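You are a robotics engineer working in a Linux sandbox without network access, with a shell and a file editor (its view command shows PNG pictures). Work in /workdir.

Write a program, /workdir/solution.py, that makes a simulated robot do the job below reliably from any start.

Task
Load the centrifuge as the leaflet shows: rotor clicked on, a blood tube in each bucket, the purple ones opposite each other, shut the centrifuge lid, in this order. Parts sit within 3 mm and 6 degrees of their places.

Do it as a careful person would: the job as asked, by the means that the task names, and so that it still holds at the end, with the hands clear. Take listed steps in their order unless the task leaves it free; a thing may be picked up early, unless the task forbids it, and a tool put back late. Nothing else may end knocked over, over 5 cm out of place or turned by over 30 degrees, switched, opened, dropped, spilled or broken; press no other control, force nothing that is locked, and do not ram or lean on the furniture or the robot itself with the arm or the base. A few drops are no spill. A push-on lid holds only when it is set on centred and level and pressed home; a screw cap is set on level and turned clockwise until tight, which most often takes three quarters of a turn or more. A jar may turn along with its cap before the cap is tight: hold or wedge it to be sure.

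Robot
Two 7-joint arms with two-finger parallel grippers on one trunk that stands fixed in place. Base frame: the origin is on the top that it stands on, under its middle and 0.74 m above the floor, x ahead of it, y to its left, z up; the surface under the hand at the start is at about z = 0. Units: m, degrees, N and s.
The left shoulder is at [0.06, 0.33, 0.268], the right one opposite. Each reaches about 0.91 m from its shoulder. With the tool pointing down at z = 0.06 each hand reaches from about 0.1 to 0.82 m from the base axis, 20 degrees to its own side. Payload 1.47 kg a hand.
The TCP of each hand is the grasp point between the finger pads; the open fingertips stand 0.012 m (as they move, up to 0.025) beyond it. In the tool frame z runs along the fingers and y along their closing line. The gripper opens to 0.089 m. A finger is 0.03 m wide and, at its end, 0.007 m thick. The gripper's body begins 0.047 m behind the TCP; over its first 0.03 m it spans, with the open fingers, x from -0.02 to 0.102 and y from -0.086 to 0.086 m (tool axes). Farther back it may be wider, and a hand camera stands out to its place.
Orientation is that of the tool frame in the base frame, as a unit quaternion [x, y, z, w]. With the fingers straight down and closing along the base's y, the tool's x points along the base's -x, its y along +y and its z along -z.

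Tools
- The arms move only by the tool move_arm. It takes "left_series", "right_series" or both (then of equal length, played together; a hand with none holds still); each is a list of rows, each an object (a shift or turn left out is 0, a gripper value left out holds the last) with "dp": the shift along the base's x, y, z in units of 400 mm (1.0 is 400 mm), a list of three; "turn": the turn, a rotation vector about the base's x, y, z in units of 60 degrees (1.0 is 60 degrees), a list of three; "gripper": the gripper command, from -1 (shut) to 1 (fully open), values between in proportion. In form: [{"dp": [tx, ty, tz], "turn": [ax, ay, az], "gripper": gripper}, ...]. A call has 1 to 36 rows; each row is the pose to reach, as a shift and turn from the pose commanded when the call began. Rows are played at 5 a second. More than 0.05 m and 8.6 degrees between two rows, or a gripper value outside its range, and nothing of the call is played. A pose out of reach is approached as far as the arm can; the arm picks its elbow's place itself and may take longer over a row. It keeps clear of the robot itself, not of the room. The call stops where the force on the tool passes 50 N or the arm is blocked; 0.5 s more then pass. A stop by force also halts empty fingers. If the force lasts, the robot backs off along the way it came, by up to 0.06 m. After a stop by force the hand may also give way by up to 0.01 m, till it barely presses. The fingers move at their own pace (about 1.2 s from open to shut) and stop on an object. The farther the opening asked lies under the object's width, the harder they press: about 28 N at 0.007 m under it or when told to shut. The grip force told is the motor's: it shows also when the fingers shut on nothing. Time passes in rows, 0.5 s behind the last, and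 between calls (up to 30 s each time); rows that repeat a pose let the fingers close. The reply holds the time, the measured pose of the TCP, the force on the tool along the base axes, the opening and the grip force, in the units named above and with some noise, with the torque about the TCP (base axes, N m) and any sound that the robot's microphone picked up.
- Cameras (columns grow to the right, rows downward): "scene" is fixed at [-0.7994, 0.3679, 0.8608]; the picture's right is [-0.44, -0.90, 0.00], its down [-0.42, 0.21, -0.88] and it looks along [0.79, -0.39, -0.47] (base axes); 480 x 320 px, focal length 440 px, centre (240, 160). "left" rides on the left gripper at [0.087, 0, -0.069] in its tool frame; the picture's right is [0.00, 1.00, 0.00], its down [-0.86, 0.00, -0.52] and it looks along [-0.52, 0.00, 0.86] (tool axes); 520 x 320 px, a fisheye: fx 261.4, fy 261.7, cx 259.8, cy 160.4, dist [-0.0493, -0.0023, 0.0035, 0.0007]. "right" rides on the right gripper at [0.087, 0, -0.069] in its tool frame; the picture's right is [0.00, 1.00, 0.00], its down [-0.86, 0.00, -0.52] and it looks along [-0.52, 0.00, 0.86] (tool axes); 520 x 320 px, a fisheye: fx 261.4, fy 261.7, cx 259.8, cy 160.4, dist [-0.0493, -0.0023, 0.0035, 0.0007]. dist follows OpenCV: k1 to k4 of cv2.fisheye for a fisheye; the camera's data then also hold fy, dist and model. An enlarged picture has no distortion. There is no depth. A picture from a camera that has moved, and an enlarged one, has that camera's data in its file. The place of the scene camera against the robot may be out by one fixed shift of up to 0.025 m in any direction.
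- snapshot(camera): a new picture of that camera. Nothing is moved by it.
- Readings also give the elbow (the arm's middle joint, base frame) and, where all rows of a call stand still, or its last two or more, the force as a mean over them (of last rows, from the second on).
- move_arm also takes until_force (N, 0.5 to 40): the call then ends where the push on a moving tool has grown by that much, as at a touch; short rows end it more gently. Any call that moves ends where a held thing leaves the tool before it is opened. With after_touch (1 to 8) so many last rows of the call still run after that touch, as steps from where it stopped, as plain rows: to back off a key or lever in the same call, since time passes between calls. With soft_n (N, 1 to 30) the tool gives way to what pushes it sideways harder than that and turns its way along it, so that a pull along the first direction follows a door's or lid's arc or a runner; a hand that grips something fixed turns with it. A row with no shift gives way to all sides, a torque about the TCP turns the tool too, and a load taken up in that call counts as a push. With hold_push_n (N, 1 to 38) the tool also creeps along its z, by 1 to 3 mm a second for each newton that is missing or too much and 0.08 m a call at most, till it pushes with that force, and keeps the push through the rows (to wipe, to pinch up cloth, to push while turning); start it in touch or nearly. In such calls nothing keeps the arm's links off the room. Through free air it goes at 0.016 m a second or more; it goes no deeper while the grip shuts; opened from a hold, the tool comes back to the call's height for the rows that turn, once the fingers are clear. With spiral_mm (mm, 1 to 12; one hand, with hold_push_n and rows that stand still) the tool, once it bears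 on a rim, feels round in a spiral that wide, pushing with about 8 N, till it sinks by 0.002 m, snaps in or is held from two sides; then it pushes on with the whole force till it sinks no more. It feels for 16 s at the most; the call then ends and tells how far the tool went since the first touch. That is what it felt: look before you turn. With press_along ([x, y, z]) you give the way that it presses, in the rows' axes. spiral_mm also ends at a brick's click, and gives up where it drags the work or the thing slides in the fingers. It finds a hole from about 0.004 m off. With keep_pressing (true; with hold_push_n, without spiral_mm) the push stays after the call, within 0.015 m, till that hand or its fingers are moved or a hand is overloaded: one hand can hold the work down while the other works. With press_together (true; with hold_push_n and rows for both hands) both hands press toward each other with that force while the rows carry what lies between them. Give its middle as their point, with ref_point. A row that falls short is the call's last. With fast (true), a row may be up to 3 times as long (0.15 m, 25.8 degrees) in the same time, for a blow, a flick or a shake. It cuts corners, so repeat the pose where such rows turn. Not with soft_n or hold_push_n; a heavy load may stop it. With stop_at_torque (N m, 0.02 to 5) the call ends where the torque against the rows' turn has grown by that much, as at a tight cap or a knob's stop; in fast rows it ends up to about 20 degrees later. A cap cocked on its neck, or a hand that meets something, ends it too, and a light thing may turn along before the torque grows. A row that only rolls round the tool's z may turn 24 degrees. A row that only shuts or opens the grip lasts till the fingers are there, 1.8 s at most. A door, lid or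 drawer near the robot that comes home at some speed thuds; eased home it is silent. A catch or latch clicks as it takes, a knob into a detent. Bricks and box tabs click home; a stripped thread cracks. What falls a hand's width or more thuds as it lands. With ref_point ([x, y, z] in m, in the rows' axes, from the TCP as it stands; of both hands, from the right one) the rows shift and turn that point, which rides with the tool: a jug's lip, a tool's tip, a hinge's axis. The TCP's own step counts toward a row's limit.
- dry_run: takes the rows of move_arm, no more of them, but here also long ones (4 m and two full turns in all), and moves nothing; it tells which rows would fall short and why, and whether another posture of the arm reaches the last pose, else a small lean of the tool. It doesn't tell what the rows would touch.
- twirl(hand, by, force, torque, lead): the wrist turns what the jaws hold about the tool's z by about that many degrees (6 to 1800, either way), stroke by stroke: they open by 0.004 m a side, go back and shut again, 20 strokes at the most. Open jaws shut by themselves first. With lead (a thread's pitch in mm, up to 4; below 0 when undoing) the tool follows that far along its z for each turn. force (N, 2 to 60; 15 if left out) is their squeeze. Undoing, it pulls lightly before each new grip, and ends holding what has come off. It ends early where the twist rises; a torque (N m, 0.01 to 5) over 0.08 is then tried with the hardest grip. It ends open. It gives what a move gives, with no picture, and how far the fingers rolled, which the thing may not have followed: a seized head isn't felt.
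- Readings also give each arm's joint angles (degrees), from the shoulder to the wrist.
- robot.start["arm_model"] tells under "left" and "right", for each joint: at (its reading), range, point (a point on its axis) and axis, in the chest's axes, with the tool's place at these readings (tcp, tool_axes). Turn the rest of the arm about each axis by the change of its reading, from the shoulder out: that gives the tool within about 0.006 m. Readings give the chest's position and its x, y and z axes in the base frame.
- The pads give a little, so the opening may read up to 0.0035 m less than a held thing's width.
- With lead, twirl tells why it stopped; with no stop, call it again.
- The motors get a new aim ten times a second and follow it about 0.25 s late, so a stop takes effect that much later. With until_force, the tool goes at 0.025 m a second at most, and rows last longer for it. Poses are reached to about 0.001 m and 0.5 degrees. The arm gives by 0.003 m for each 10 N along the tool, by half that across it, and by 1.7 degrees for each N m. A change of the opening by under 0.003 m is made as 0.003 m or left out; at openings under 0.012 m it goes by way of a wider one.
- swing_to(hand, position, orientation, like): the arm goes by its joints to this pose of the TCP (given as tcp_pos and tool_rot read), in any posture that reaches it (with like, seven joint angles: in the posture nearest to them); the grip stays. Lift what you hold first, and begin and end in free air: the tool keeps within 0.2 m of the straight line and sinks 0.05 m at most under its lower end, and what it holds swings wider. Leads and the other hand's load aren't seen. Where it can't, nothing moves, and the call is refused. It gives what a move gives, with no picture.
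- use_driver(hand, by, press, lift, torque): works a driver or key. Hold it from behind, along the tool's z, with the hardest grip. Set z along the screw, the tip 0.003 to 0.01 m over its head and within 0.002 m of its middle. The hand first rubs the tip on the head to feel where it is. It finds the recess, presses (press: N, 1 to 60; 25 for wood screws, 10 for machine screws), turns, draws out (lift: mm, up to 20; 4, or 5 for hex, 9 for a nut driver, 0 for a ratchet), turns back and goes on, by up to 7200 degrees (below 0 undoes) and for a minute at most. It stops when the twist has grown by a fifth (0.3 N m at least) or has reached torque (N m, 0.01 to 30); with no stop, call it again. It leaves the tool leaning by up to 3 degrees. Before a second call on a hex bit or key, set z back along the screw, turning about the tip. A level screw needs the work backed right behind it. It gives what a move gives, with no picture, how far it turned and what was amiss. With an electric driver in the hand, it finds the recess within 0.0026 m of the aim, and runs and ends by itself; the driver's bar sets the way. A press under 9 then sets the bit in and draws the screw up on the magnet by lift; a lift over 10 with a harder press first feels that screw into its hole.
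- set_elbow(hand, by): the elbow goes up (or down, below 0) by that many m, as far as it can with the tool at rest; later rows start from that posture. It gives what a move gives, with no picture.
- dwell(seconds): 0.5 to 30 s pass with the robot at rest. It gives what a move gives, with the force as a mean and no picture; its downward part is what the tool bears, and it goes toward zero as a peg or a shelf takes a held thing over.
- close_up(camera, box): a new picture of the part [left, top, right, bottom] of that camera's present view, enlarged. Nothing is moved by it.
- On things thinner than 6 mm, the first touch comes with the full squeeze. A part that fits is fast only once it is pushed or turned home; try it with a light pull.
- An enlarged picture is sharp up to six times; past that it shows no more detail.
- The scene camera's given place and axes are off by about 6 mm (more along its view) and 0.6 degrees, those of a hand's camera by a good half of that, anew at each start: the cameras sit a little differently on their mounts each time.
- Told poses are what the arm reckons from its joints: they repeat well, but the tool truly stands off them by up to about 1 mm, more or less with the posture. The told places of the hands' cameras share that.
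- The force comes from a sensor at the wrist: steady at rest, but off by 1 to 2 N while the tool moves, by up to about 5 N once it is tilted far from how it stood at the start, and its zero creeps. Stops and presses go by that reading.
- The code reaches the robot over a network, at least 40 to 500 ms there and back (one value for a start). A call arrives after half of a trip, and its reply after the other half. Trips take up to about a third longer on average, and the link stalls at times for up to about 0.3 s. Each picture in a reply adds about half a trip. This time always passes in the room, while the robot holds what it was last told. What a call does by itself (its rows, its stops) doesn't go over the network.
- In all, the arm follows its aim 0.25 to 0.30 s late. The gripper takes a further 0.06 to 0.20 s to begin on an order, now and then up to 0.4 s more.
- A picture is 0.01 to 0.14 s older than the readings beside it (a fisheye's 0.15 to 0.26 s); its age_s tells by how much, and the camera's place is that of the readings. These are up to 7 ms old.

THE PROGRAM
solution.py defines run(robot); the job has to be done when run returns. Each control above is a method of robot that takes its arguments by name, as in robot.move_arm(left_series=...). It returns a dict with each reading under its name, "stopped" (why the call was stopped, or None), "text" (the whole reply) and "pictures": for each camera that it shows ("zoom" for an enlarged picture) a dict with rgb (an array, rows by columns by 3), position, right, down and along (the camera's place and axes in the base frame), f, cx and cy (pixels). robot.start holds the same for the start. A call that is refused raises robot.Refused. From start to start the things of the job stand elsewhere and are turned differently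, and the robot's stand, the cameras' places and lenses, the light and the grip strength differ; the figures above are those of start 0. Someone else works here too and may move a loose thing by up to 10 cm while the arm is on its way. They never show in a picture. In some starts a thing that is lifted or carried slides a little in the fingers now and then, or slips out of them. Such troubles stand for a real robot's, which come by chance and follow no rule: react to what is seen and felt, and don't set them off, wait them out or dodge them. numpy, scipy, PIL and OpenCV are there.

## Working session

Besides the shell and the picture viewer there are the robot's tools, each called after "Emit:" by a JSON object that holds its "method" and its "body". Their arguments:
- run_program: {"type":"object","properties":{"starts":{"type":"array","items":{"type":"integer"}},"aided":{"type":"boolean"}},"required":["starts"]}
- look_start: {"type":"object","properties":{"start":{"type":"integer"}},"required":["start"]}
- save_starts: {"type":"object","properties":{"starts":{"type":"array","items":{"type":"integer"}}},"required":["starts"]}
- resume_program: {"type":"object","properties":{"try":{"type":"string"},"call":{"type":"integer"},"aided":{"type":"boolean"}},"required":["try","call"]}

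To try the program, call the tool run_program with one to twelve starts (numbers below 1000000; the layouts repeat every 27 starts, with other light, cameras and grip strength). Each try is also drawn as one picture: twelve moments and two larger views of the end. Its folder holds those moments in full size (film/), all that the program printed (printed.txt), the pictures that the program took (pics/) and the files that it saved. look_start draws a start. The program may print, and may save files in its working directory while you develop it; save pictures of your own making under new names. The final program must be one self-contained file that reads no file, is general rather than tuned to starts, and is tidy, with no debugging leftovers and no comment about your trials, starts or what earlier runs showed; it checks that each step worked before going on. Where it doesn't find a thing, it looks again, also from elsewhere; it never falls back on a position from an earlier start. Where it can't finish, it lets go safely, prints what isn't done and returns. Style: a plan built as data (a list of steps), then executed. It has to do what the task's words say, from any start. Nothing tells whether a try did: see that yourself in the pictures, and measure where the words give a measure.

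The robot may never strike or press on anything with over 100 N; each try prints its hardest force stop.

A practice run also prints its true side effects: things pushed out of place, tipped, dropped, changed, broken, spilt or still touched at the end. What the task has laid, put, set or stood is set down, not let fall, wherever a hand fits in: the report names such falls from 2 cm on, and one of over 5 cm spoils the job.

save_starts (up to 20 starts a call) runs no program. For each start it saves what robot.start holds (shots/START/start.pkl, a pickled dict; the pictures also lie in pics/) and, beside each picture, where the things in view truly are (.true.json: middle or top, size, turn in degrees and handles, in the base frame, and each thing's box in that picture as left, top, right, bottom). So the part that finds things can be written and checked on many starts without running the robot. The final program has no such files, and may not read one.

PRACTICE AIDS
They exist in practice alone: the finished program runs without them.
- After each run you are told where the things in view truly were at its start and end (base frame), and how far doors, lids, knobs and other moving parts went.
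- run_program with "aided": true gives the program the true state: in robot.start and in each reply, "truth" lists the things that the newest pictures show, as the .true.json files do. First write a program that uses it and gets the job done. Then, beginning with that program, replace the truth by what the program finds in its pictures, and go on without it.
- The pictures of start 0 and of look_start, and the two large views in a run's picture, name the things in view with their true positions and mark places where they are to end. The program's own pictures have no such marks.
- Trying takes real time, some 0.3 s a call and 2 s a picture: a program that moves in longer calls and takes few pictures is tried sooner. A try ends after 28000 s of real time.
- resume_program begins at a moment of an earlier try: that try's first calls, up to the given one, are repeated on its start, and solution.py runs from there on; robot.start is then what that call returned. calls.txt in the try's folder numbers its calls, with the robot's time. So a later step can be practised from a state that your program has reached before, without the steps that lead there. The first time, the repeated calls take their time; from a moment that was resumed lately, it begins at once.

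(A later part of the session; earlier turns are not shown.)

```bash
    out = compass(np.arange(count) * 360.0 / count) @ axes.T
    points = centre + radius * out
    pixels = view.project(points)
    along = np.roll(pixels, -1, 0) - np.roll(pixels, 1, 0)
    normals = unit(along[:, ::-1] * [1, -1])
    outward = ((view.project(points + 1e-4 * out) - pixels) * normals).sum(1)
    return points, normals * np.sign(outward)[:, None]


def outline_marks(view, part):
    """Points on the outline of a part as this view sees it, and the outward normals there."""
    ring = compass(np.arange(0, 360, 7.5)) @ part.axes.T
    pieces = []
    for piece in part.kind.outline:
        points = np.vstack([part.at(depth) + radius * ring for depth, radius in piece])
        pixels = view.project(points)
        order = cv2.convexHull(pixels.astype(np.float32), returnPoints=False)[:, 0]
        points, pixels = points[order], pixels[order]
        sides = np.roll(pixels, -1, 0) - pixels
        normals = unit(sides[:, ::-1] * [1, -1])
        normals *= np.sign(((pixels - pixels.mean(0)) * normals).sum(1))[:, None]
        pieces.append((points, pixels, normals, np.linalg.norm(sides, axis=1)))
    spacing = max(1.5, 0.001 / view.pixel_size(part.top))
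    marks, outward = [], []
    for piece in pieces:
        points, _, normals, lengths = piece
        ends = np.cumsum(lengths)
        run = np.arange(0, ends[-1], spacing)
        side = np.searchsorted(ends, run, "right")
        share = ((ends[side] - run) / lengths[side])[:, None]
        spots = share * points[side] + (1 - share) * np.roll(points, -1, 0)[side]
        free = np.ones(len(spots), bool)
        for _, corners, walls, _ in (other for other in pieces if other is not piece):
            beyond = view.project(spots) @ walls.T - (corners * walls).sum(1)
            free &= beyond.max(1) > spacing
        marks.append(spots[free])
        outward.append(normals[side][free])
    return np.vstack(marks), np.vstack(outward)


def ring_marks(view, rotor):
    """The far half of each ring's outer edge, and the near half of the edge of its hole."""
    marks, outward = [], []
    for centre in ring_centres(rotor):
        for radius, sink, far in ((RING_OUTER, 0.0, True), (RING_INNER, 0.002, False)):
            middle = centre - sink * rotor.axes[:, 2]
            points, normals = circle_marks(view, middle, radius, rotor.axes, 24)
            facing = unit(points - middle) @ unit(middle - view.place)
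            keep = facing > -0.08 if far else facing < 0.08
            marks.append(points[keep])
            outward.append(normals[keep])
    return np.vstack(marks), np.vstack(outward)


def fit_part(view, part, freedoms, reaches=(0.004, 0.002, 0.0012, 0.0008), hidden=None):
    """Move a part until its edges lie on the picture's. Gives the part and the share that fits.

    Each freedom is (shift, turn, spread): a way the part may move, about its top, and how far.
    """
    shifts = np.array([f[0] * f[2] for f in freedoms])
    turns = np.array([f[1] * f[2] for f in freedoms])
    scale = view.pixel_size(part.top)

    def moved(amounts):
        turn = Rotation.from_rotvec(np.radians(amounts @ turns)).as_matrix()
        return replace(part, top=part.top + amounts @ shifts, axes=turn @ part.axes)

    amounts, share = np.zeros(len(freedoms)), 0.0
    for reach in reaches:
        now, batches, wanted = moved(amounts), [], 0
        sources = [(outline_marks, part.kind.tint)] + [(ring_marks, "light")] * (part.kind is ROTOR)
        for marks, tint in sources:
            points, normals = marks(view, now)
            pixels, real = view.find_edges(tint, points, normals, max(2.0, reach / scale), tint == "light")
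            seen = ~hidden(points) if hidden else np.ones(len(points), bool)
            wanted += seen.sum()
            batches.append([a[real & seen] for a in ((points - now.top) @ now.axes, normals, pixels)])
        local, normals, pixels = (np.vstack(b) for b in zip(*batches))
        if len(local) < 12:
            return part, 0.0
        noise = max(0.0002, 0.3 * scale, reach / 6)

        def misses(trial):
            there = moved(trial)
            off = ((view.project(there.top + local @ there.axes.T) - pixels) * normals).sum(1)
            return np.r_[off * scale / noise, trial]

        result = least_squares(misses, amounts, loss="cauchy", max_nfev=15)
        amounts = result.x
        share = (np.abs(result.fun[:len(local)]) * noise < max(0.0005, scale)).sum() / wanted
    return moved(amounts), float(share)


def turn_rotor(view, rotor):
    """The rotor turned about its axis to where its rings show best."""
    def sharpness(trial):
        points, normals = ring_marks(view, trial)
        pixels, step = view.project(points), normals * max(1.5, 0.001 / view.pixel_size(rotor.top))
        jump = np.abs(view.sample("light", pixels + step) - view.sample("light", pixels - step))
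        return np.minimum(jump, 0.3)[view.shows(pixels)].sum()

    return max((replace(rotor, axes=rotor.axes @ about(UP, a)) for a in np.arange(-30, 30, 1.5)),
               key=sharpness)


def standing_scores(view, kind, tops):
    """How much a part of this kind standing with its top at each place stands out."""
    radius, depth = kind.width / 2, kind.outline[-1][-1][0]
    away = unit((tops - view.place) * [1, 1, 0])
    across = np.cross(UP, away)
    inner = [tops - share * depth * UP for share in (0.0, 0.25, 0.5, 0.8)]
    inner += [tops + 0.6 * radius * d for d in (away, across, -across)]
    clear = radius + np.maximum(0.004, 2.5 * np.linalg.norm(tops - view.place, axis=1) / view.focal[0])[:, None]
    outer = [tops + clear * (np.cos(a) * away + np.sin(a) * across) for a in np.radians([-90, -45, 0, 45, 90])]
    low = tops - 0.7 * depth * UP
    outer += [low + (clear + 0.002) * across, low - (clear + 0.002) * across]
    if kind in (BUCKET, ROTOR):
        outer.append(tops - depth * UP - (clear + 0.004) * away)
    pixels = view.project(np.stack(inner + outer, 1))
    values = view.sample(kind.tint, pixels)
    inside, outside = np.sort(values[:, :len(inner)], 1), np.sort(values[:, len(inner):], 1)
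    contrast = 0.5 * (inside[:, 0] + inside.mean(1) - outside[:, -2] - outside.mean(1))
    contrast = np.where(inside[:, 1] - outside[:, -2] > 0.4 * contrast, contrast, 0)
    return np.where(view.shows(pixels).all(1), contrast, 0)


def spot_standing(view, kind):
    """The parts of this kind that seem to stand on the bench or in the rack, best first."""
    image = view.channel(kind.tint)
    floor = np.median(image) + 0.25 if kind is BUCKET else 0.2
    pixels = np.argwhere(image > floor)[:, ::-1] + 0.5
    tops = view.on_level(pixels[view.shows(pixels)], kind.rest_z)
    tops = tops[np.linalg.norm(tops - view.place, axis=1) < 0.8]
    tops = tops[np.unique(np.round(tops[:, :2] / 0.0015), axis=0, return_index=True)[1]]
    scores = standing_scores(view, kind, tops)
    found = []
    while len(found) < 20 and len(scores) and scores.max() > 0.3:
        best = scores.argmax()
        found.append(Part(kind, tops[best], np.eye(3), float(scores[best])))
        scores[np.linalg.norm(tops - tops[best], axis=1) < 1.1 * kind.width] = 0
    return found


def spot_bowl(view):
    """The likeliest place of the bowl in a picture (white around a dark hollow), and its score."""
    cell, pad = 0.004, 32
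    xs, ys = (view.place[i] + np.arange(-0.8, 0.8, cell) for i in (0, 1))
    grid = np.stack([*np.meshgrid(xs, ys, indexing="ij"), np.full((len(xs), len(ys)), RIM_Z)], -1)
    pixels = view.project(grid)
    light = np.where(view.shows(pixels), view.sample("light", pixels), np.nan)

    def shifted(offset):
        i, j = np.round(offset[:2] / cell).astype(int) + pad
        return light[i:i + len(xs) - 2 * pad, j:j + len(ys) - 2 * pad]

    rim = np.mean([np.nan_to_num(np.clip(shifted(0.114 * d) - shifted(0.097 * d), -0.4, 0.4))
                   for d in compass(np.arange(0, 360, 10.0))], 0)
    middles = grid[pad:-pad, pad:-pad]
    white = np.mean([np.nan_to_num(shifted(0.115 * d)) for d in compass(np.arange(0, 360, 45.0))], 0)
    cone = np.clip(white - view.value("light", middles - 0.055 * UP), 0, 1)
    scores = rim / 0.4 * (0.5 + 0.5 * cone)
    best = np.unravel_index(scores.argmax(), scores.shape)
    return level(middles[best], 0.0), float(scores[best])


def housing_marks():
    """Points on the straight edges of the housing's top and their outward directions."""
    run = np.linspace(-0.08, 0.08, 17)
    marks = [((s * HOUSING_SIDE, t - 0.01, RIM_Z), (s, 0, 0)) for s in (-1, 1) for t in run]
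    marks += [((t, HOUSING_FRONT, RIM_Z), (0, -1, 0)) for t in run]
    return np.array([m[0] for m in marks]), np.array([m[1] for m in marks], float)


def spot_heading(views, spindle):
    """The turn of the centrifuge: white at its front and corners, dark at the hinge, a blue tab."""
    points, outward = housing_marks()
    hinge = np.array([(x, HINGE[1], HINGE[2]) for x in (-0.03, 0, 0.03)])
    tab = HINGE + about(X, -LID_OPEN) @ [0, -TAB_REACH, 0]

    def score(degrees):
        turn, total = about(UP, degrees), 0.0
        for view in views:
            inside, outside = (spindle + (points + d * outward) @ turn.T for d in (-0.007, 0.007))
            drop = np.clip(view.value("light", inside) - view.value("light", outside), -0.3, 0.3)
            total += (drop * view.shows(view.project(inside))).mean()
            at_hinge, at_front = (view.value("light", spindle + (hinge * [1, s, 1]) @ turn.T) for s in (1, -1))
            total += 0.3 * np.clip(at_front - at_hinge, -0.6, 0.6).mean()
            total += 0.2 * min(0.5, view.value("blue", (spindle + turn @ tab)[None])[0])
        return total

    return max(np.arange(-180.0, 180.0, 2.0), key=score)


def fit_centrifuge(pictures, spindle, degrees):
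    """Fit a camera's mount and the centrifuge's place to pictures of the empty bowl.

    Gives the mount's correction, the spindle, the centrifuge's turn and the share that fits.
    """
    sides, outward = housing_marks()
    spreads = np.r_[np.full(3, 0.004), np.full(3, np.radians(0.5)), 0.05, 0.05, 20.0]
    origin = np.r_[np.zeros(6), spindle[:2], degrees]
    painted = [View(p) for p in pictures]
    amounts, share = np.zeros(9), 0.0

    def state(trial):
        values = origin + trial * spreads
        return [View(p, values[:6]) for p in pictures], level(values[6:8], 0.0), about(UP, values[8])

    for reach in (0.014, 0.008, 0.004, 0.002, 0.0012, 0.0012):
        views, centre, turn = state(amounts)
        batches, wanted = [], 0
        for view, source in zip(views, painted):
            view.channels = source.channels
            groups = [circle_marks(view, centre + RIM_Z * UP, RIM_RADIUS, count=96)]
            for (z, radius), sign in zip(CONE, (1, -1)):
                points, normals = circle_marks(view, centre + z * UP, radius, count=64)
                keep = sign * unit((points - centre) * [1, 1, 0]) @ unit((centre - view.place) * [1, 1, 0]) > 0.45
                groups.append((points[keep], normals[keep]))
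            points = centre + sides @ turn.T
            normals = unit(view.project(points + 1e-3 * outward @ turn.T) - view.project(points))
            keep = ((points - view.place) * (outward @ turn.T)).sum(1) > 0.01
            groups.append((points[keep], -normals[keep]))
            points, normals = (np.vstack(g) for g in zip(*groups))
            scale = view.pixel_size(centre + RIM_Z * UP)
            pixels, real = view.find_edges("dark", points, normals, max(2.0, reach / scale))
            wanted += view.shows(view.project(points)).sum()
            batches.append((((points - centre) @ turn)[real], normals[real], pixels[real], scale))
        noise = max(0.00025, reach / 6)

        def misses(trial):
            views, centre, turn = state(trial)
            offs = [((view.project(centre + local @ turn.T) - pixels) * normals).sum(1) * scale / noise
                    for view, (local, normals, pixels, scale) in zip(views, batches)]
            return np.concatenate(offs + [2 * trial])

        result = least_squares(misses, amounts, loss="cauchy", max_nfev=15)
        amounts = result.x
        share = (np.abs(result.fun[:-9]) * noise < 0.0007).sum() / max(wanted, 1)
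    values = origin + amounts * spreads
    return values[:6], level(values[6:8], 0.0), float(values[8]), float(share)


E
cat > dev/lib.py <<'E'
import glob
exec(compile(''.join(open(f).read() for f in sorted(glob.glob('/workdir/dev/src/*.py'))),'/workdir/dev/all.py','exec'))
open('/workdir/dev/all.py','w').write(''.join(open(f).read() for f in sorted(glob.glob('/workdir/dev/src/*.py'))))
E
cat > dev/t1.py <<'E'
import sys,time; sys.path.insert(0,'/workdir/dev')
from lib import *
import vis
for s in range(27):
    d=vis.start(s);c,r,b=vis.cframe(s);c=c+0.012*b;T=vis.truth(s);out=[]
    t0=time.time()
    V=[View(d['pictures'][h]) for h in('left','right')]
    B=[spot_bowl(v) for v in V]
    p,sc=max(B,key=lambda x:x[1]);hd=spot_heading(V,p)
    out.append(f"{[(round(apart(p,c),3),round(x,2)) for p,x in B]} hd {wrap(hd-heading(r)):.0f}")
    t1=time.time()
    for k,n in ((ROTOR,'rotor'),(BUCKET,'bucket'),(RED,'blood tube'),(PURPLE,'blood tube')):
        tr=[t['centre'] for t in T if t['name']==n];good=[];bad=[]
        for v in V:
            for f in spot_standing(v,k):
                e=min(apart(f.top,t) for t in tr);(good if e<0.016 else bad).append(round(f.score,1))
        out.append(f"{k.name[:3]} {len(good)} {min(good,default=0)} F{bad}")
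    print(s,' | '.join(out),round(t1-t0,1),round(time.time()-t1,1))
E
python3 dev/t1.py
```

```text
[ 0.08735 -0.00015 -0.0698 ] [0.0005  0.00062 0.00036] [-5.178e-01 -1.000e-04  8.555e-01 -6.000e-04  1.000e+00 -2.000e-04] [0.0012 0.0011 0.0007 0.001  0.     0.0012]
{'f': 261.4, 'cx': 259.8, 'cy': 160.4, 'fy': 261.7, 'dist': array([-0.0493, -0.0023,  0.0035,  0.0007])} (320, 520, 3) [-0.0872 -0.0007  0.0694]
{'f': 261.4, 'cx': 259.8, 'cy': 160.4, 'fy': 261.7, 'dist': array([-0.0493, -0.0023,  0.0035,  0.0007])} (320, 520, 3) [-0.0865  0.0002  0.0694]
{'f': 261.4, 'cx': 259.8, 'cy': 160.4, 'fy': 261.7, 'dist': array([-0.0493, -0.0023,  0.0035,  0.0007])} (320, 520, 3) [-0.086  -0.0007  0.0695]
0 [(0.004, 0.99), (0.009, 0.92)] hd 1 | rot 2 0.5 F[] | buc 7 0.9 F[0.5, 0.4, 0.4, 0.4, 0.3, 0.3, 0.5, 0.4, 0.4, 0.4, 0.4, 0.3, 0.3, 0.3, 0.3] | red 7 0.3 F[] | pur 4 0.5 F[] 0.3 0.2
1 [(0.001, 0.87), (0.005, 0.96)] hd -1 | rot 2 0.4 F[0.4] | buc 7 0.8 F[0.6, 0.4, 0.4, 0.4, 0.4, 0.3, 0.3, 0.3, 0.7, 0.7, 0.5, 0.4, 0.3] | red 2 0.4 F[] | pur 2 0.3 F[] 0.2 0.2
2 [(0.006, 0.99), (0.006, 0.94)] hd -1 | rot 2 0.4 F[] | buc 5 0.9 F[0.4, 0.3, 0.3, 0.3, 0.4, 0.4, 0.4, 0.3, 0.3, 0.3] | red 8 0.5 F[] | pur 4 0.6 F[] 0.2 0.1
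3 [(0.005, 0.98), (0.007, 0.92)] hd -1 | rot 2 0.4 F[] | buc 6 0.7 F[0.5, 0.3, 0.3, 0.5, 0.4, 0.4, 0.4, 0.4, 0.4, 0.3] | red 8 0.4 F[] | pur 4 0.5 F[] 0.2 0.2
4 [(0.004, 0.99), (0.007, 0.95)] hd 1 | rot 2 0.5 F[] | buc 3 0.9 F[0.4, 0.3, 0.3, 0.3, 0.5, 0.5, 0.4, 0.4, 0.4] | red 4 0.6 F[] | pur 4 0.4 F[] 0.2 0.2
5 [(0.007, 0.99), (0.004, 0.96)] hd 1 | rot 2 0.4 F[] | buc 7 0.9 F[0.5, 0.4, 0.3, 0.3, 0.3, 0.5, 0.4, 0.4, 0.4, 0.4, 0.3] | red 5 0.4 F[] | pur 4 0.5 F[] 0.2 0.1
6 [(0.002, 0.98), (0.003, 0.93)] hd -1 | rot 1 0.5 F[] | buc 6 1.0 F[0.4, 0.4, 0.3, 0.4, 0.4, 0.3, 0.3, 0.3, 0.3] | red 8 0.3 F[] | pur 4 0.5 F[] 0.2 0.2
7 [(0.594, 0.36), (0.004, 0.94)] hd 5 | rot 2 0.5 F[0.4] | buc 5 0.8 F[0.6, 0.5, 0.5, 0.4, 0.4, 0.4, 0.4, 0.4, 0.3] | red 4 0.5 F[] | pur 2 0.6 F[] 0.2 0.2
8 [(0.008, 1.0), (0.001, 0.95)] hd 5 | rot 2 0.5 F[] | buc 5 0.7 F[0.4, 0.4, 0.3, 0.3, 0.3, 0.3, 0.4, 0.4, 0.4, 0.4, 0.3, 0.3, 0.3, 0.3, 0.3] | red 7 0.4 F[] | pur 4 0.6 F[] 0.2 0.1
9 [(0.61, 0.35), (0.002, 0.96)] hd 1 | rot 2 0.4 F[0.4] | buc 4 0.8 F[0.6, 0.3, 0.6, 0.4, 0.4, 0.4, 0.4, 0.3, 0.3, 0.3] | red 4 0.5 F[] | pur 2 0.5 F[] 0.2 0.2
10 [(0.003, 0.76), (0.007, 0.96)] hd 2 | rot 2 0.4 F[0.4] | buc 5 0.8 F[0.7, 0.5, 0.5, 0.4, 0.4, 0.3, 0.3, 0.3] | red 1 0.6 F[] | pur 2 0.6 F[] 0.2 0.2
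11 [(0.008, 0.72), (0.007, 0.98)] hd 3 | rot 2 0.5 F[] | buc 11 0.7 F[0.5, 0.5, 0.5, 0.5, 0.4, 0.4, 0.4, 0.3, 0.3, 0.3, 0.3, 0.3, 0.3, 0.3, 0.6, 0.5, 0.5, 0.4, 0.3, 0.3] | red 1 0.4 F[] | pur 0 0 F[] 0.2 0.1
12 [(0.012, 0.9), (0.004, 0.98)] hd 1 | rot 2 0.4 F[] | buc 9 0.9 F[0.6, 0.6, 0.5, 0.4, 0.4, 0.4, 0.4, 0.4, 0.4, 0.3, 0.3, 0.3, 0.7, 0.6, 0.6, 0.4, 0.3] | red 0 0 F[] | pur 0 0 F[] 0.2 0.2
13 [(0.003, 0.98), (0.005, 0.91)] hd 5 | rot 2 0.5 F[] | buc 5 1.0 F[0.4, 0.4, 0.3, 0.4, 0.4, 0.4, 0.4, 0.4, 0.3, 0.3, 0.3] | red 4 0.5 F[] | pur 3 0.4 F[] 0.2 0.2
14 [(0.005, 0.98), (0.007, 0.94)] hd 1 | rot 2 0.4 F[] | buc 4 1.0 F[0.5, 0.4, 0.4, 0.4, 0.3, 0.3, 0.5, 0.4, 0.4, 0.4, 0.4] | red 7 0.4 F[] | pur 4 0.5 F[] 0.2 0.1
15 [(0.002, 0.98), (0.007, 0.9)] hd -1 | rot 2 0.5 F[] | buc 1 1.0 F[0.5, 0.4, 0.4, 0.3, 0.5, 0.5, 0.4] | red 4 0.4 F[] | pur 3 0.5 F[] 0.2 0.1
16 [(0.766, 0.31), (0.008, 0.93)] hd 5 | rot 2 0.5 F[0.4] | buc 5 0.4 F[0.4, 0.5, 0.4, 0.4, 0.4, 0.3, 0.3, 0.3] | red 4 0.5 F[] | pur 2 0.6 F[] 0.2 0.2
17 [(0.007, 0.99), (0.005, 0.94)] hd 1 | rot 2 0.5 F[] | buc 5 0.9 F[0.4, 0.3, 0.3, 0.5, 0.4, 0.4, 0.4, 0.3, 0.3, 0.3] | red 5 0.4 F[] | pur 4 0.4 F[] 0.2 0.1
18 [(0.525, 0.35), (0.006, 0.94)] hd 1 | rot 2 0.4 F[0.5] | buc 4 0.4 F[0.3, 0.5, 0.4, 0.4, 0.4, 0.4, 0.4, 0.4, 0.3, 0.3, 0.3] | red 4 0.6 F[] | pur 2 0.7 F[] 0.3 0.2
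19 [(0.009, 0.94), (0.009, 0.95)] hd 3 | rot 2 0.5 F[] | buc 7 0.8 F[0.4, 0.4, 0.4, 0.4, 0.3, 0.3, 0.3, 0.5, 0.4, 0.4, 0.4, 0.3] | red 7 0.4 F[] | pur 4 0.5 F[] 0.2 0.1
20 [(0.816, 0.33), (0.006, 0.96)] hd 1 | rot 2 0.4 F[0.4] | buc 5 0.5 F[0.4, 0.5, 0.4, 0.3, 0.3, 0.3, 0.3] | red 4 0.5 F[] | pur 2 0.6 F[] 0.2 0.2
21 [(0.002, 1.0), (0.52, 0.37)] hd 0 | rot 2 0.4 F[] | buc 5 0.4 F[0.6, 0.5, 0.5, 0.4, 0.4, 0.4, 0.4, 0.3, 0.3, 0.4] | red 4 0.5 F[] | pur 2 0.6 F[] 0.2 0.2
22 [(0.008, 0.93), (0.008, 0.96)] hd 2 | rot 2 0.4 F[] | buc 6 0.8 F[0.3, 0.3, 0.3, 0.3, 0.3, 0.3, 0.4, 0.4, 0.4, 0.3] | red 7 0.3 F[] | pur 4 0.4 F[] 0.3 0.2
23 [(0.003, 0.93), (0.004, 0.91)] hd 7 | rot 2 0.4 F[] | buc 6 0.9 F[0.6, 0.5, 0.3, 0.3, 0.4, 0.4, 0.4, 0.4, 0.4, 0.4, 0.4, 0.4, 0.4] | red 5 0.4 F[] | pur 4 0.5 F[] 0.2 0.2
24 [(0.005, 1.0), (0.004, 0.94)] hd 3 | rot 2 0.4 F[] | buc 7 0.4 F[0.3, 0.3, 0.3, 0.3, 0.3, 0.3, 0.4, 0.4, 0.4, 0.4, 0.4, 0.3] | red 7 0.3 F[] | pur 4 0.5 F[] 0.2 0.2
25 [(0.009, 0.99), (0.006, 0.96)] hd -3 | rot 2 0.5 F[] | buc 8 0.9 F[0.5, 0.4, 0.4, 0.3, 0.5, 0.5, 0.4, 0.4, 0.4, 0.4, 0.4, 0.4, 0.4, 0.3, 0.3, 0.3, 0.3, 0.3, 0.3] | red 5 0.4 F[] | pur 4 0.5 F[] 0.2 0.2
26 [(0.002, 0.91), (0.005, 0.97)] hd -1 | rot 2 0.4 F[0.4] | buc 10 0.8 F[0.5, 0.5, 0.5, 0.4, 0.4, 0.4, 0.3, 0.3, 0.3, 0.8, 0.7, 0.6, 0.4] | red 1 0.3 F[] | pur 2 0.4 F[] 0.2 0.2
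```

```bash
cd /workdir; ls; ls dev dev/src runs; cat dev/src/1_base.py dev/src/2_arm.py
```

```text
dev
pics
runs
shots
solution.py
start0
v
dev:
all.py
am.py
e1.py
e2.py
e3.py
e4.py
k0.py
lib.py
mont.py
ov.py
src
sum.py
t1.py
vis.py
xlib.py

dev/src:
1_base.py
2_arm.py
3_see.py

runs:
003_start0
004_start0
005_start0
006_start0
007_start0
"""Load the centrifuge: rotor, six buckets, six blood tubes (purple opposite purple), lid.

Lengths are in metres. The hand cameras find everything; a small model of the arms and of
the bench picks the postures and the ways between them. The plan is at the end of the file.
"""
import heapq
from dataclasses import dataclass, replace
from functools import cached_property

import cv2
import numpy as np
from scipy import ndimage
from scipy.optimize import least_squares
from scipy.spatial.distance import cdist
from scipy.spatial.transform import Rotation

X, Y, UP = np.eye(3)

# ---------------------------------------------------------------- sizes of the parts
# The centrifuge's frame lies on the bench under the spindle: x along the hinge, y toward it.
RIM_Z, RIM_RADIUS, BOWL_FLOOR_Z = 0.120, 0.105, 0.036
HOUSING_SIDE, HOUSING_FRONT, HOUSING_BACK = 0.120, -0.145, 0.125
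CONE = ((0.080, 0.020), (0.036, 0.030))          # height and radius of its top and foot
HINGE = np.array([0.0, 0.118, 0.128])
LID_OPEN, LID_RADIUS = 100.0, 0.113
TAB_REACH, TAB_WIDTH, TAB_TOP_Z = 0.243, 0.055, 0.136
RING_PITCH, RING_OUTER, RING_INNER, RING_DEPTH = 0.048, 0.0155, 0.011, 0.036
ROTOR_RADIUS = RING_PITCH + RING_OUTER
WALL_BEHIND, WALL_BESIDE = 0.44, 0.73            # the arms stay on this side of the walls


@dataclass(frozen=True)
class Kind:
    """A sort of part. Depths count down from the middle of its top."""
    name: str
    tint: str            # the picture channel in which it stands out
    outline: tuple       # (depth, radius) pairs of each convex piece that has this tint
    length: float
    width: float         # where it is gripped
    grip_depth: float    # how far down the fingertips may reach
    rest_z: float        # height of its top where it waits
    seat_z: float        # height of its top in the centrifuge
    entry_z: float       # height at which its foot meets its seat


def tube_kind(colour):
    cap = (((0.0, 0.0072), (0.001, 0.008), (0.019, 0.008)),)
    return Kind(f"{colour} tube", colour, cap, 0.083, 0.016, 0.017, 0.089, 0.149, 0.118)


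ROTOR = Kind("rotor", "blue", (((0.0, 0.0125), (0.0015, 0.014), (0.025, 0.014)),),
             0.056, 0.028, 0.022, 0.056, 0.136, 0.100)
BUCKET = Kind("bucket", "dark", (((0.0, 0.0135), (0.018, 0.0135)),
                                 ((0.018, 0.0105), (0.060, 0.0105), (0.064, 0.008))),
              0.064, 0.027, 0.016, 0.064, 0.118, 0.100)
RED, PURPLE = tube_kind("red"), tube_kind("purple")
STOCK = {ROTOR: 1, BUCKET: 6, RED: 4, PURPLE: 2}


@dataclass(eq=False)
class Part:
    """A part's pose: the middle of its top, and axes whose z runs from its foot to its top."""
    kind: Kind
    top: np.ndarray
    axes: np.ndarray
    score: float = 0.0

    def at(self, depth):
        return self.top - depth * self.axes[:, 2]

    def carried(self, shift, turn):
        return replace(self, top=shift + turn @ self.top, axes=turn @ self.axes)

    @property
    def upright(self):
        return self.axes[2, 2] > 0.9


class Trouble(Exception):
    """A move or a step did not work out."""


# ---------------------------------------------------------------- geometry
def unit(v):
    return v / (np.linalg.norm(v, axis=-1, keepdims=True) + 1e-12)


def about(axis, degrees):
    return Rotation.from_rotvec(np.radians(degrees) * np.asarray(axis)).as_matrix()


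def heading(v):
    return float(np.degrees(np.arctan2(v[1], v[0])))


def compass(degrees):
    a = np.radians(degrees)
    return np.stack([np.cos(a), np.sin(a), np.zeros_like(a)], -1)


def wrap(angle, period=360.0):
    return (angle + period / 2) % period - period / 2


def level(point, z):
    return np.array([point[0], point[1], z])


def apart(a, b):
    return float(np.hypot(a[0] - b[0], a[1] - b[1]))


def tool_down(yaw, lean=0.0):
    """Fingers down, camera on the side given by yaw; a positive lean lifts the camera."""
    return about(UP, yaw) @ np.diag([1.0, -1.0, -1.0]) @ about(Y, lean)


def fingertip(gap):
    """How far the fingertips stand beyond the TCP at this opening."""
    return float(np.interp(gap, [0.0, 0.03, 0.055, 0.089], [0.025, 0.0235, 0.0205, 0.012]))


def prism(centre, half, corner=0.0, axes=np.eye(3), hole=-1.0):
    """An obstacle: a box with round upright corners, perhaps with a round hole through it."""
    return np.r_[centre, half, corner, hole, np.asarray(axes).ravel()]


def rod(a, b, radius):
    a, b = np.asarray(a, float), np.asarray(b, float)
    axes = Rotation.align_vectors([unit(b - a)], [UP])[0].as_matrix()
    return prism((a + b) / 2, (radius, radius, np.linalg.norm(b - a) / 2), radius, axes)


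def distance_to(prisms, points):
    """Signed distance from each point to the nearest of the prisms."""
    prisms = np.asarray(prisms, np.float32)
    axes = prisms[:, 8:].reshape(-1, 3, 3)
    flat = points.reshape(-1, 3).astype(np.float32)
    x, y, z = (flat @ axes[:, :, i].T - (prisms[:, :3] * axes[:, :, i]).sum(1) for i in range(3))
    corner = prisms[:, 6]
    dx, dy = np.abs(x) - prisms[:, 3] + corner, np.abs(y) - prisms[:, 4] + corner

    def join(a, b):
        outside = np.sqrt(np.maximum(a, 0) ** 2 + np.maximum(b, 0) ** 2)
        return outside + np.minimum(np.maximum(a, b), 0)

    side = np.maximum(join(dx, dy) - corner, prisms[:, 7] - np.sqrt(x * x + y * y))
    return join(side, np.abs(z) - prisms[:, 5]).min(1).reshape(points.shape[:-1])


# ---------------------------------------------------------------- model of the robot
CAMERA_PLACE = np.array([0.0867, 0.0, -0.0695])
CAMERA_AXES = np.array([[0.0, -0.8559, -0.5171], [1.0, 0.0, 0.0], [0.0, -0.5171, 0.8559]])
MAST = [rod((0, 0, 0), (0, 0, 0.09), 0.045), prism((-0.01, 0, 0.095), (0.085, 0.03, 0.012)),
        rod((-0.066, 0, 0.085), (-0.066, 0, 0.13), 0.036),
        rod((-0.005, 0, 0.1), (-0.19, 0, 0.75), 0.022), prism((-0.17, 0, 0.85), (0.07, 0.07, 0.11))]


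def link_balls(side):
    """Balls (link, x, y, z, radius) that cover the stretched arm, measured from its shoulder."""
    bulge = 0.062 if side == "left" else -0.062
    limbs = [(0, (0, 0, -0.24), (0, 0, -0.12), 0.05, 4), (1, (0, 0, -0.08), (0, 0, 0), 0.05, 3),
             (2, (0, -0.088, -0.005), (0, -0.088, 0.125), 0.05, 4),
             (2, (0, -0.04, 0.125), (0, 0, 0.15), 0.05, 2),
             (3, (0, 0, 0.2), (0.0525, 0, 0.293), 0.048, 3),
             (4, (0.0525, 0.082, 0.293), (-0.025, 0.082, 0.395), 0.048, 4),
             (4, (-0.025, 0.03, 0.4), (-0.025, 0, 0.47), 0.047, 3),
             (5, (-0.025, bulge / 2, 0.515), (-0.025, bulge, 0.555), 0.038, 2),
             (5, (-0.025, bulge, 0.595), (-0.025, bulge, 0.6355), 0.04, 2),
             (6, (-0.025, 0, 0.6355), (-0.101, 0, 0.6355), 0.046, 3),
             (6, (-0.101, 0, 0.675), (-0.101, 0, 0.715), 0.042, 2)]
    return np.array([(link, *p, r) for link, a, b, r, n in limbs for p in np.linspace(a, b, n)])


def hand_balls(gap, load):
    """Balls (x, y, z, radius, leeway) that cover the hand and its load, in the tool's frame.

    The leeway is added to a ball's clearance: what is placed exactly may pass closer.
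    """
    tip = fingertip(gap)
    balls = [(0.09, 0, -0.077, 0.025, 0.004), (0.058, 0, -0.105, 0.018, 0.004)]
    for s in (-1, 1):
        balls += [(x, s * (gap / 2 + 0.003), tip - 0.005, 0.005, 0.012) for x in (-0.011, 0, 0.011)]
        balls += [(x, s * (gap / 2 + 0.005), tip - 0.02, 0.008, 0.012) for x in (-0.008, 0.008)]
        balls += [(0, s * (gap / 2 + 0.007), tip - 0.042, 0.016, 0.008),
                  (0, s * (gap / 4 + 0.044), -0.045, 0.02, 0.008),
                  (0, s * 0.014, -0.068, 0.024, 0.006), (0, s * 0.042, -0.072, 0.024, 0.006),
                  (0, s * 0.022, -0.103, 0.035, 0.004), (0, s * 0.01, -0.138, 0.04, 0.004)]
    if load is not None:
        radius = load.kind.width / 2
        depths = np.linspace(radius, load.kind.length - radius, 3)
        balls += [(*load.at(d), radius + 0.002, 0.008) for d in depths]
        if load.kind is ROTOR:
            rings = ring_centres(load) - 0.006 * load.axes[:, 2]
            balls += [(*c, RING_OUTER + 0.002, 0.008) for c in rings]
    return np.array(balls)


def ring_centres(rotor):
    return rotor.at(RING_DEPTH) + RING_PITCH * compass(60.0 * np.arange(6)) @ rotor.axes.T


class Linkage:
    """Forward and inverse kinematics of one arm, for many postures at once (radians)."""

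    def __init__(self, start, side):
        model = start["arm_model"][side]
        chest, chest_axes = np.array(start["chest position"]), np.array(start["chest axes"])
        points = np.array(model["point"] + [model["tcp"]]) @ chest_axes + chest
        axes = np.vstack([unit(np.array(model["axis"])), model["tool_axes"]]) @ chest_axes
        for i, angle in enumerate(model["at"]):
            back = about(axes[i], -angle)
            points[i + 1:] = (points[i + 1:] - points[i]) @ back.T + points[i]
            axes[i + 1:] = axes[i + 1:] @ back.T
        self.points, self.axes = points, axes[:7]
        self.tool_axes = Rotation.from_matrix(axes[7:].T).as_matrix()
        self.shoulder = points[0]
        self.limits = np.radians(np.array(model["range"]) + np.outer([6, 4, 6, 3, 6, 6, 8], [1, -1]))
        self.balls = link_balls(side)

    def frames(self, q):
        """Turn and shift of the foot and of each link against the stretched arm."""
        turns, shifts = [np.tile(np.eye(3), (len(q), 1, 1))], [np.zeros((len(q), 3))]
        for i in range(7):
            pivot = turns[-1] @ self.points[i] + shifts[-1]
            turns.append(turns[-1] @ Rotation.from_rotvec(q[:, i, None] * self.axes[i]).as_matrix())
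            shifts.append(pivot - turns[-1] @ self.points[i])
        return np.stack(turns, 1), np.stack(shifts, 1)

    def tool(self, q):
        turns, shifts = self.frames(q)
        return turns[:, 7] @ self.points[7] + shifts[:, 7], turns[:, 7] @ self.tool_axes

    def upright(self, bearing, radius, z):
        """Elbow-up postures with the fingers straight down, or the nearest to them."""
        upper, fore = np.hypot(0.0525, 0.293), np.hypot(0.0775, 0.3425)
        out, high = radius - 0.076, z + 0.247 - self.shoulder[2]
        bend = np.arccos(np.clip((out ** 2 + high ** 2 - upper ** 2 - fore ** 2)
                                 / (2 * upper * fore), -0.92, 0.97))
        pitch = np.arctan2(out, high) - np.arctan2(fore * np.sin(bend), upper + fore * np.cos(bend))
        q = np.zeros((len(bend), 7))
        q[:, 0] = bearing * self.axes[0, 2]
        q[:, 1] = pitch - np.arctan2(0.0525, 0.293)
        q[:, 3] = bend + np.arctan2(0.0525, 0.293) + np.arctan2(0.0775, 0.3425)
        q[:, 5] = np.pi - q[:, 1] - q[:, 3]
        return q

    def solve(self, places, turns, swivel=0.0, seed=None):
        """Postures for these tool poses with the third joint at swivel, and which ones hold."""
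        if seed is None:
            wrist = places - 0.247 * turns[:, :, 2] - self.shoulder
            q = self.upright(np.arctan2(wrist[:, 1], wrist[:, 0]), np.hypot(wrist[:, 0], wrist[:, 1]),
                             wrist[:, 2] + self.shoulder[2] - 0.247)
            rest = self.tool(q)[1].transpose(0, 2, 1) @ turns
            roll = np.arctan2(rest[:, 1, 0] - rest[:, 0, 1], rest[:, 0, 0] + rest[:, 1, 1])
            q[:, 6], q[:, 2] = roll * self.axes[6, 2], swivel
        else:
            q = np.array(np.broadcast_to(seed, (len(places), 7)))
        free, busy = [0, 1, 3, 4, 5, 6], np.arange(len(q))
        for _ in range(30):
            turn, shift = self.frames(q[busy])
            tcp = turn[:, 7] @ self.points[7] + shift[:, 7]
            twist = turns[busy] @ (turn[:, 7] @ self.tool_axes).transpose(0, 2, 1)
            miss = np.c_[places[busy] - tcp, 0.3 * Rotation.from_matrix(twist).as_rotvec()]
            axes = np.einsum("nijk,ik->nij", turn[:, :7], self.axes)
            pivots = np.einsum("nijk,ik->nij", turn[:, :7], self.points[:7]) + shift[:, :7]
            slope = np.concatenate([np.cross(axes, tcp[:, None] - pivots), 0.3 * axes], 2)[:, free]
            normal = slope @ slope.transpose(0, 2, 1) + 1e-4 * np.eye(6)
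            step = np.linalg.solve(normal, slope @ miss[..., None])[..., 0]
            q[np.ix_(busy, free)] += step / np.maximum(1, np.abs(step).max(1, keepdims=True) / 0.4)
            busy = busy[np.abs(miss).max(1) > 3e-4]
            if not len(busy):
                break
        if seed is None:
            q[:, [0, 6]] = wrap(q[:, [0, 6]], 2 * np.pi)
        holds = self.within_limits(q) & (q[:, 3] > np.radians(38))
        holds[busy] = False
        return q, holds

    def within_limits(self, q):
        return ((q > self.limits[:, 0]) & (q < self.limits[:, 1])).all(1)

    def body(self, q, gap, load=None):
        """Centres (posture, ball, xyz), radii, leeways and link numbers of the covering balls."""
        hand = hand_balls(gap, load)
        links = np.r_[self.balls[:, 0], np.full(len(hand), 7)].astype(int)
        stretched = np.vstack([self.balls[:, 1:4] + self.shoulder,
                               hand[:, :3] @ self.tool_axes.T + self.points[7]])
        turns, shifts = self.frames(q)
        centres = np.einsum("nbij,bj->nbi", turns[:, links], stretched) + shifts[:, links]
        leeways = np.r_[np.zeros(len(self.balls)), hand[:, 4]]
        return centres, np.r_[self.balls[:, 4], hand[:, 3]], leeways, links


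class Space:
    """The free room for one arm, given obstacles, the other arm's balls and the hand's state."""

    def __init__(self, linkage, prisms, other, gap, load=None):
        self.linkage, self.prisms, self.other = linkage, np.array(prisms), other
        self.gap, self.load = gap, load

    def clearance(self, q):
        centres, radii, leeways, links = self.linkage.body(np.atleast_2d(q), self.gap, self.load)
        moving = links >= 2
        points = centres[:, moving]
        to_other = (cdist(points.reshape(-1, 3), self.other[:, :3]) - self.other[:, 3]).min(1)
        to_room = np.minimum(distance_to(self.prisms, points), to_other.reshape(points.shape[:2]))
        least = (to_room - radii[moving] + leeways[moving]).min(1)
        for far, near in ((links >= 5, links <= 2), (links == 7, (links >= 3) & (links <= 5))):
            a, b = centres[:, far], centres[:, near]
            squares = (a * a).sum(2)[:, :, None] + (b * b).sum(2)[:, None] - 2 * a @ b.transpose(0, 2, 1)
            gaps = np.sqrt(np.maximum(squares, 0)) - radii[far, None] - radii[near]
            least = np.minimum(least, gaps.min((1, 2)) + 0.008)
        return least

    def passable(self, a, b, margins):
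        """Whether the joints can go straight from a to b with the given margins at the ends."""
        count = int(np.abs((b - a) * [0.7, 0.7, 0.3, 0.5, 0.2, 0.3, 0.12]).sum() / 0.015) + 3
        share = np.linspace(0, 1, count)
        from_ends = 0.002 * np.arange(count)
        need = np.minimum(np.minimum(margins[0] + from_ends, margins[1] + from_ends[::-1]), margins[2])
        return bool((self.clearance(a + share[:, None] * (b - a)) >= need).all())

    def stations(self, start, goal, scatter):
        """Postures to go by: over both ends, and with the fingers down at several heights."""
        linkage, ends = self.linkage, np.array([start, goal])
        places, turns = linkage.tool(ends)
        found = []
        for rise in (0.05, 0.12, 0.22):
            q, holds = linkage.solve(places + rise * UP, turns, seed=ends)
            found += [np.r_[p[:6], roll] for p in q[holds] for roll in ends[:, 6]]
        bearings = np.linspace(start[0], goal[0], 3) * linkage.axes[0, 2]
        radii = [0.17, 0.26, 0.38, *np.hypot(*(places - linkage.shoulder)[:, :2].T)]
        grid = np.array([(b, r, z, roll) for b in bearings for r in radii
                         for z in (0.24, 0.33, 0.43, 0.54) for roll in ends[:, 6]])
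        extra = np.random.default_rng(scatter).uniform(
            [bearings.min() - 0.7, 0.13, 0.16, -2.8], [bearings.max() + 0.7, 0.65, 0.65, 2.8], (scatter, 4))
        grid = np.vstack([grid, extra])
        q = linkage.upright(grid[:, 0], grid[:, 1], grid[:, 2])
        q[:, 6] = grid[:, 3]
        q = np.vstack([np.reshape(found, (-1, 7)), q])
        return q[linkage.within_limits(q)]

    def route(self, start, goal, barred=()):
        """The postures of a short free way to goal, or None. Barred postures are kept away from."""
        at_ends = self.clearance(np.array([start, goal])) - 0.004
        for margin, scatter in ((0.035, 0), (0.02, 250)):
            stations = self.stations(start, goal, scatter)
            nodes = np.vstack([start, goal, stations[self.clearance(stations) > margin + 0.004]])
            margins = np.r_[at_ends, np.full(len(nodes) - 2, margin)]
            scaled = nodes * [1, 1.3, 0.7, 1, 0.5, 0.6, 0.35]
            cost = cdist(scaled, scaled) + 0.3
            came, queue, checks = {0: None}, [], 0
            for j in range(1, len(nodes)):
                heapq.heappush(queue, (cost[0, j] + (j != 1) * cost[j, 1], cost[0, j], 0, j))
            while queue and checks < 500 and 1 not in came:
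                _, so_far, i, j = heapq.heappop(queue)
                if j in came:
                    continue
                checks += 1
                line = np.linspace(scaled[i], scaled[j], 25)
                if any(np.linalg.norm(line - b * [1, 1.3, 0.7, 1, 0.5, 0.6, 0.35], axis=1).min() < 0.1
                       for b in barred):
                    continue
                if self.passable(nodes[i], nodes[j], (margins[i], margins[j], margin)):
                    came[j] = i
                    for k in set(range(1, len(nodes))) - set(came):
                        total = so_far + cost[j, k]
                        heapq.heappush(queue, (total + 1.5 * (k != 1) * cost[k, 1], total, j, k))
            if 1 in came:
                way = [1]
                while came[way[-1]]:
                    way.append(came[way[-1]])
                return nodes[way[::-1]]
        return None
```

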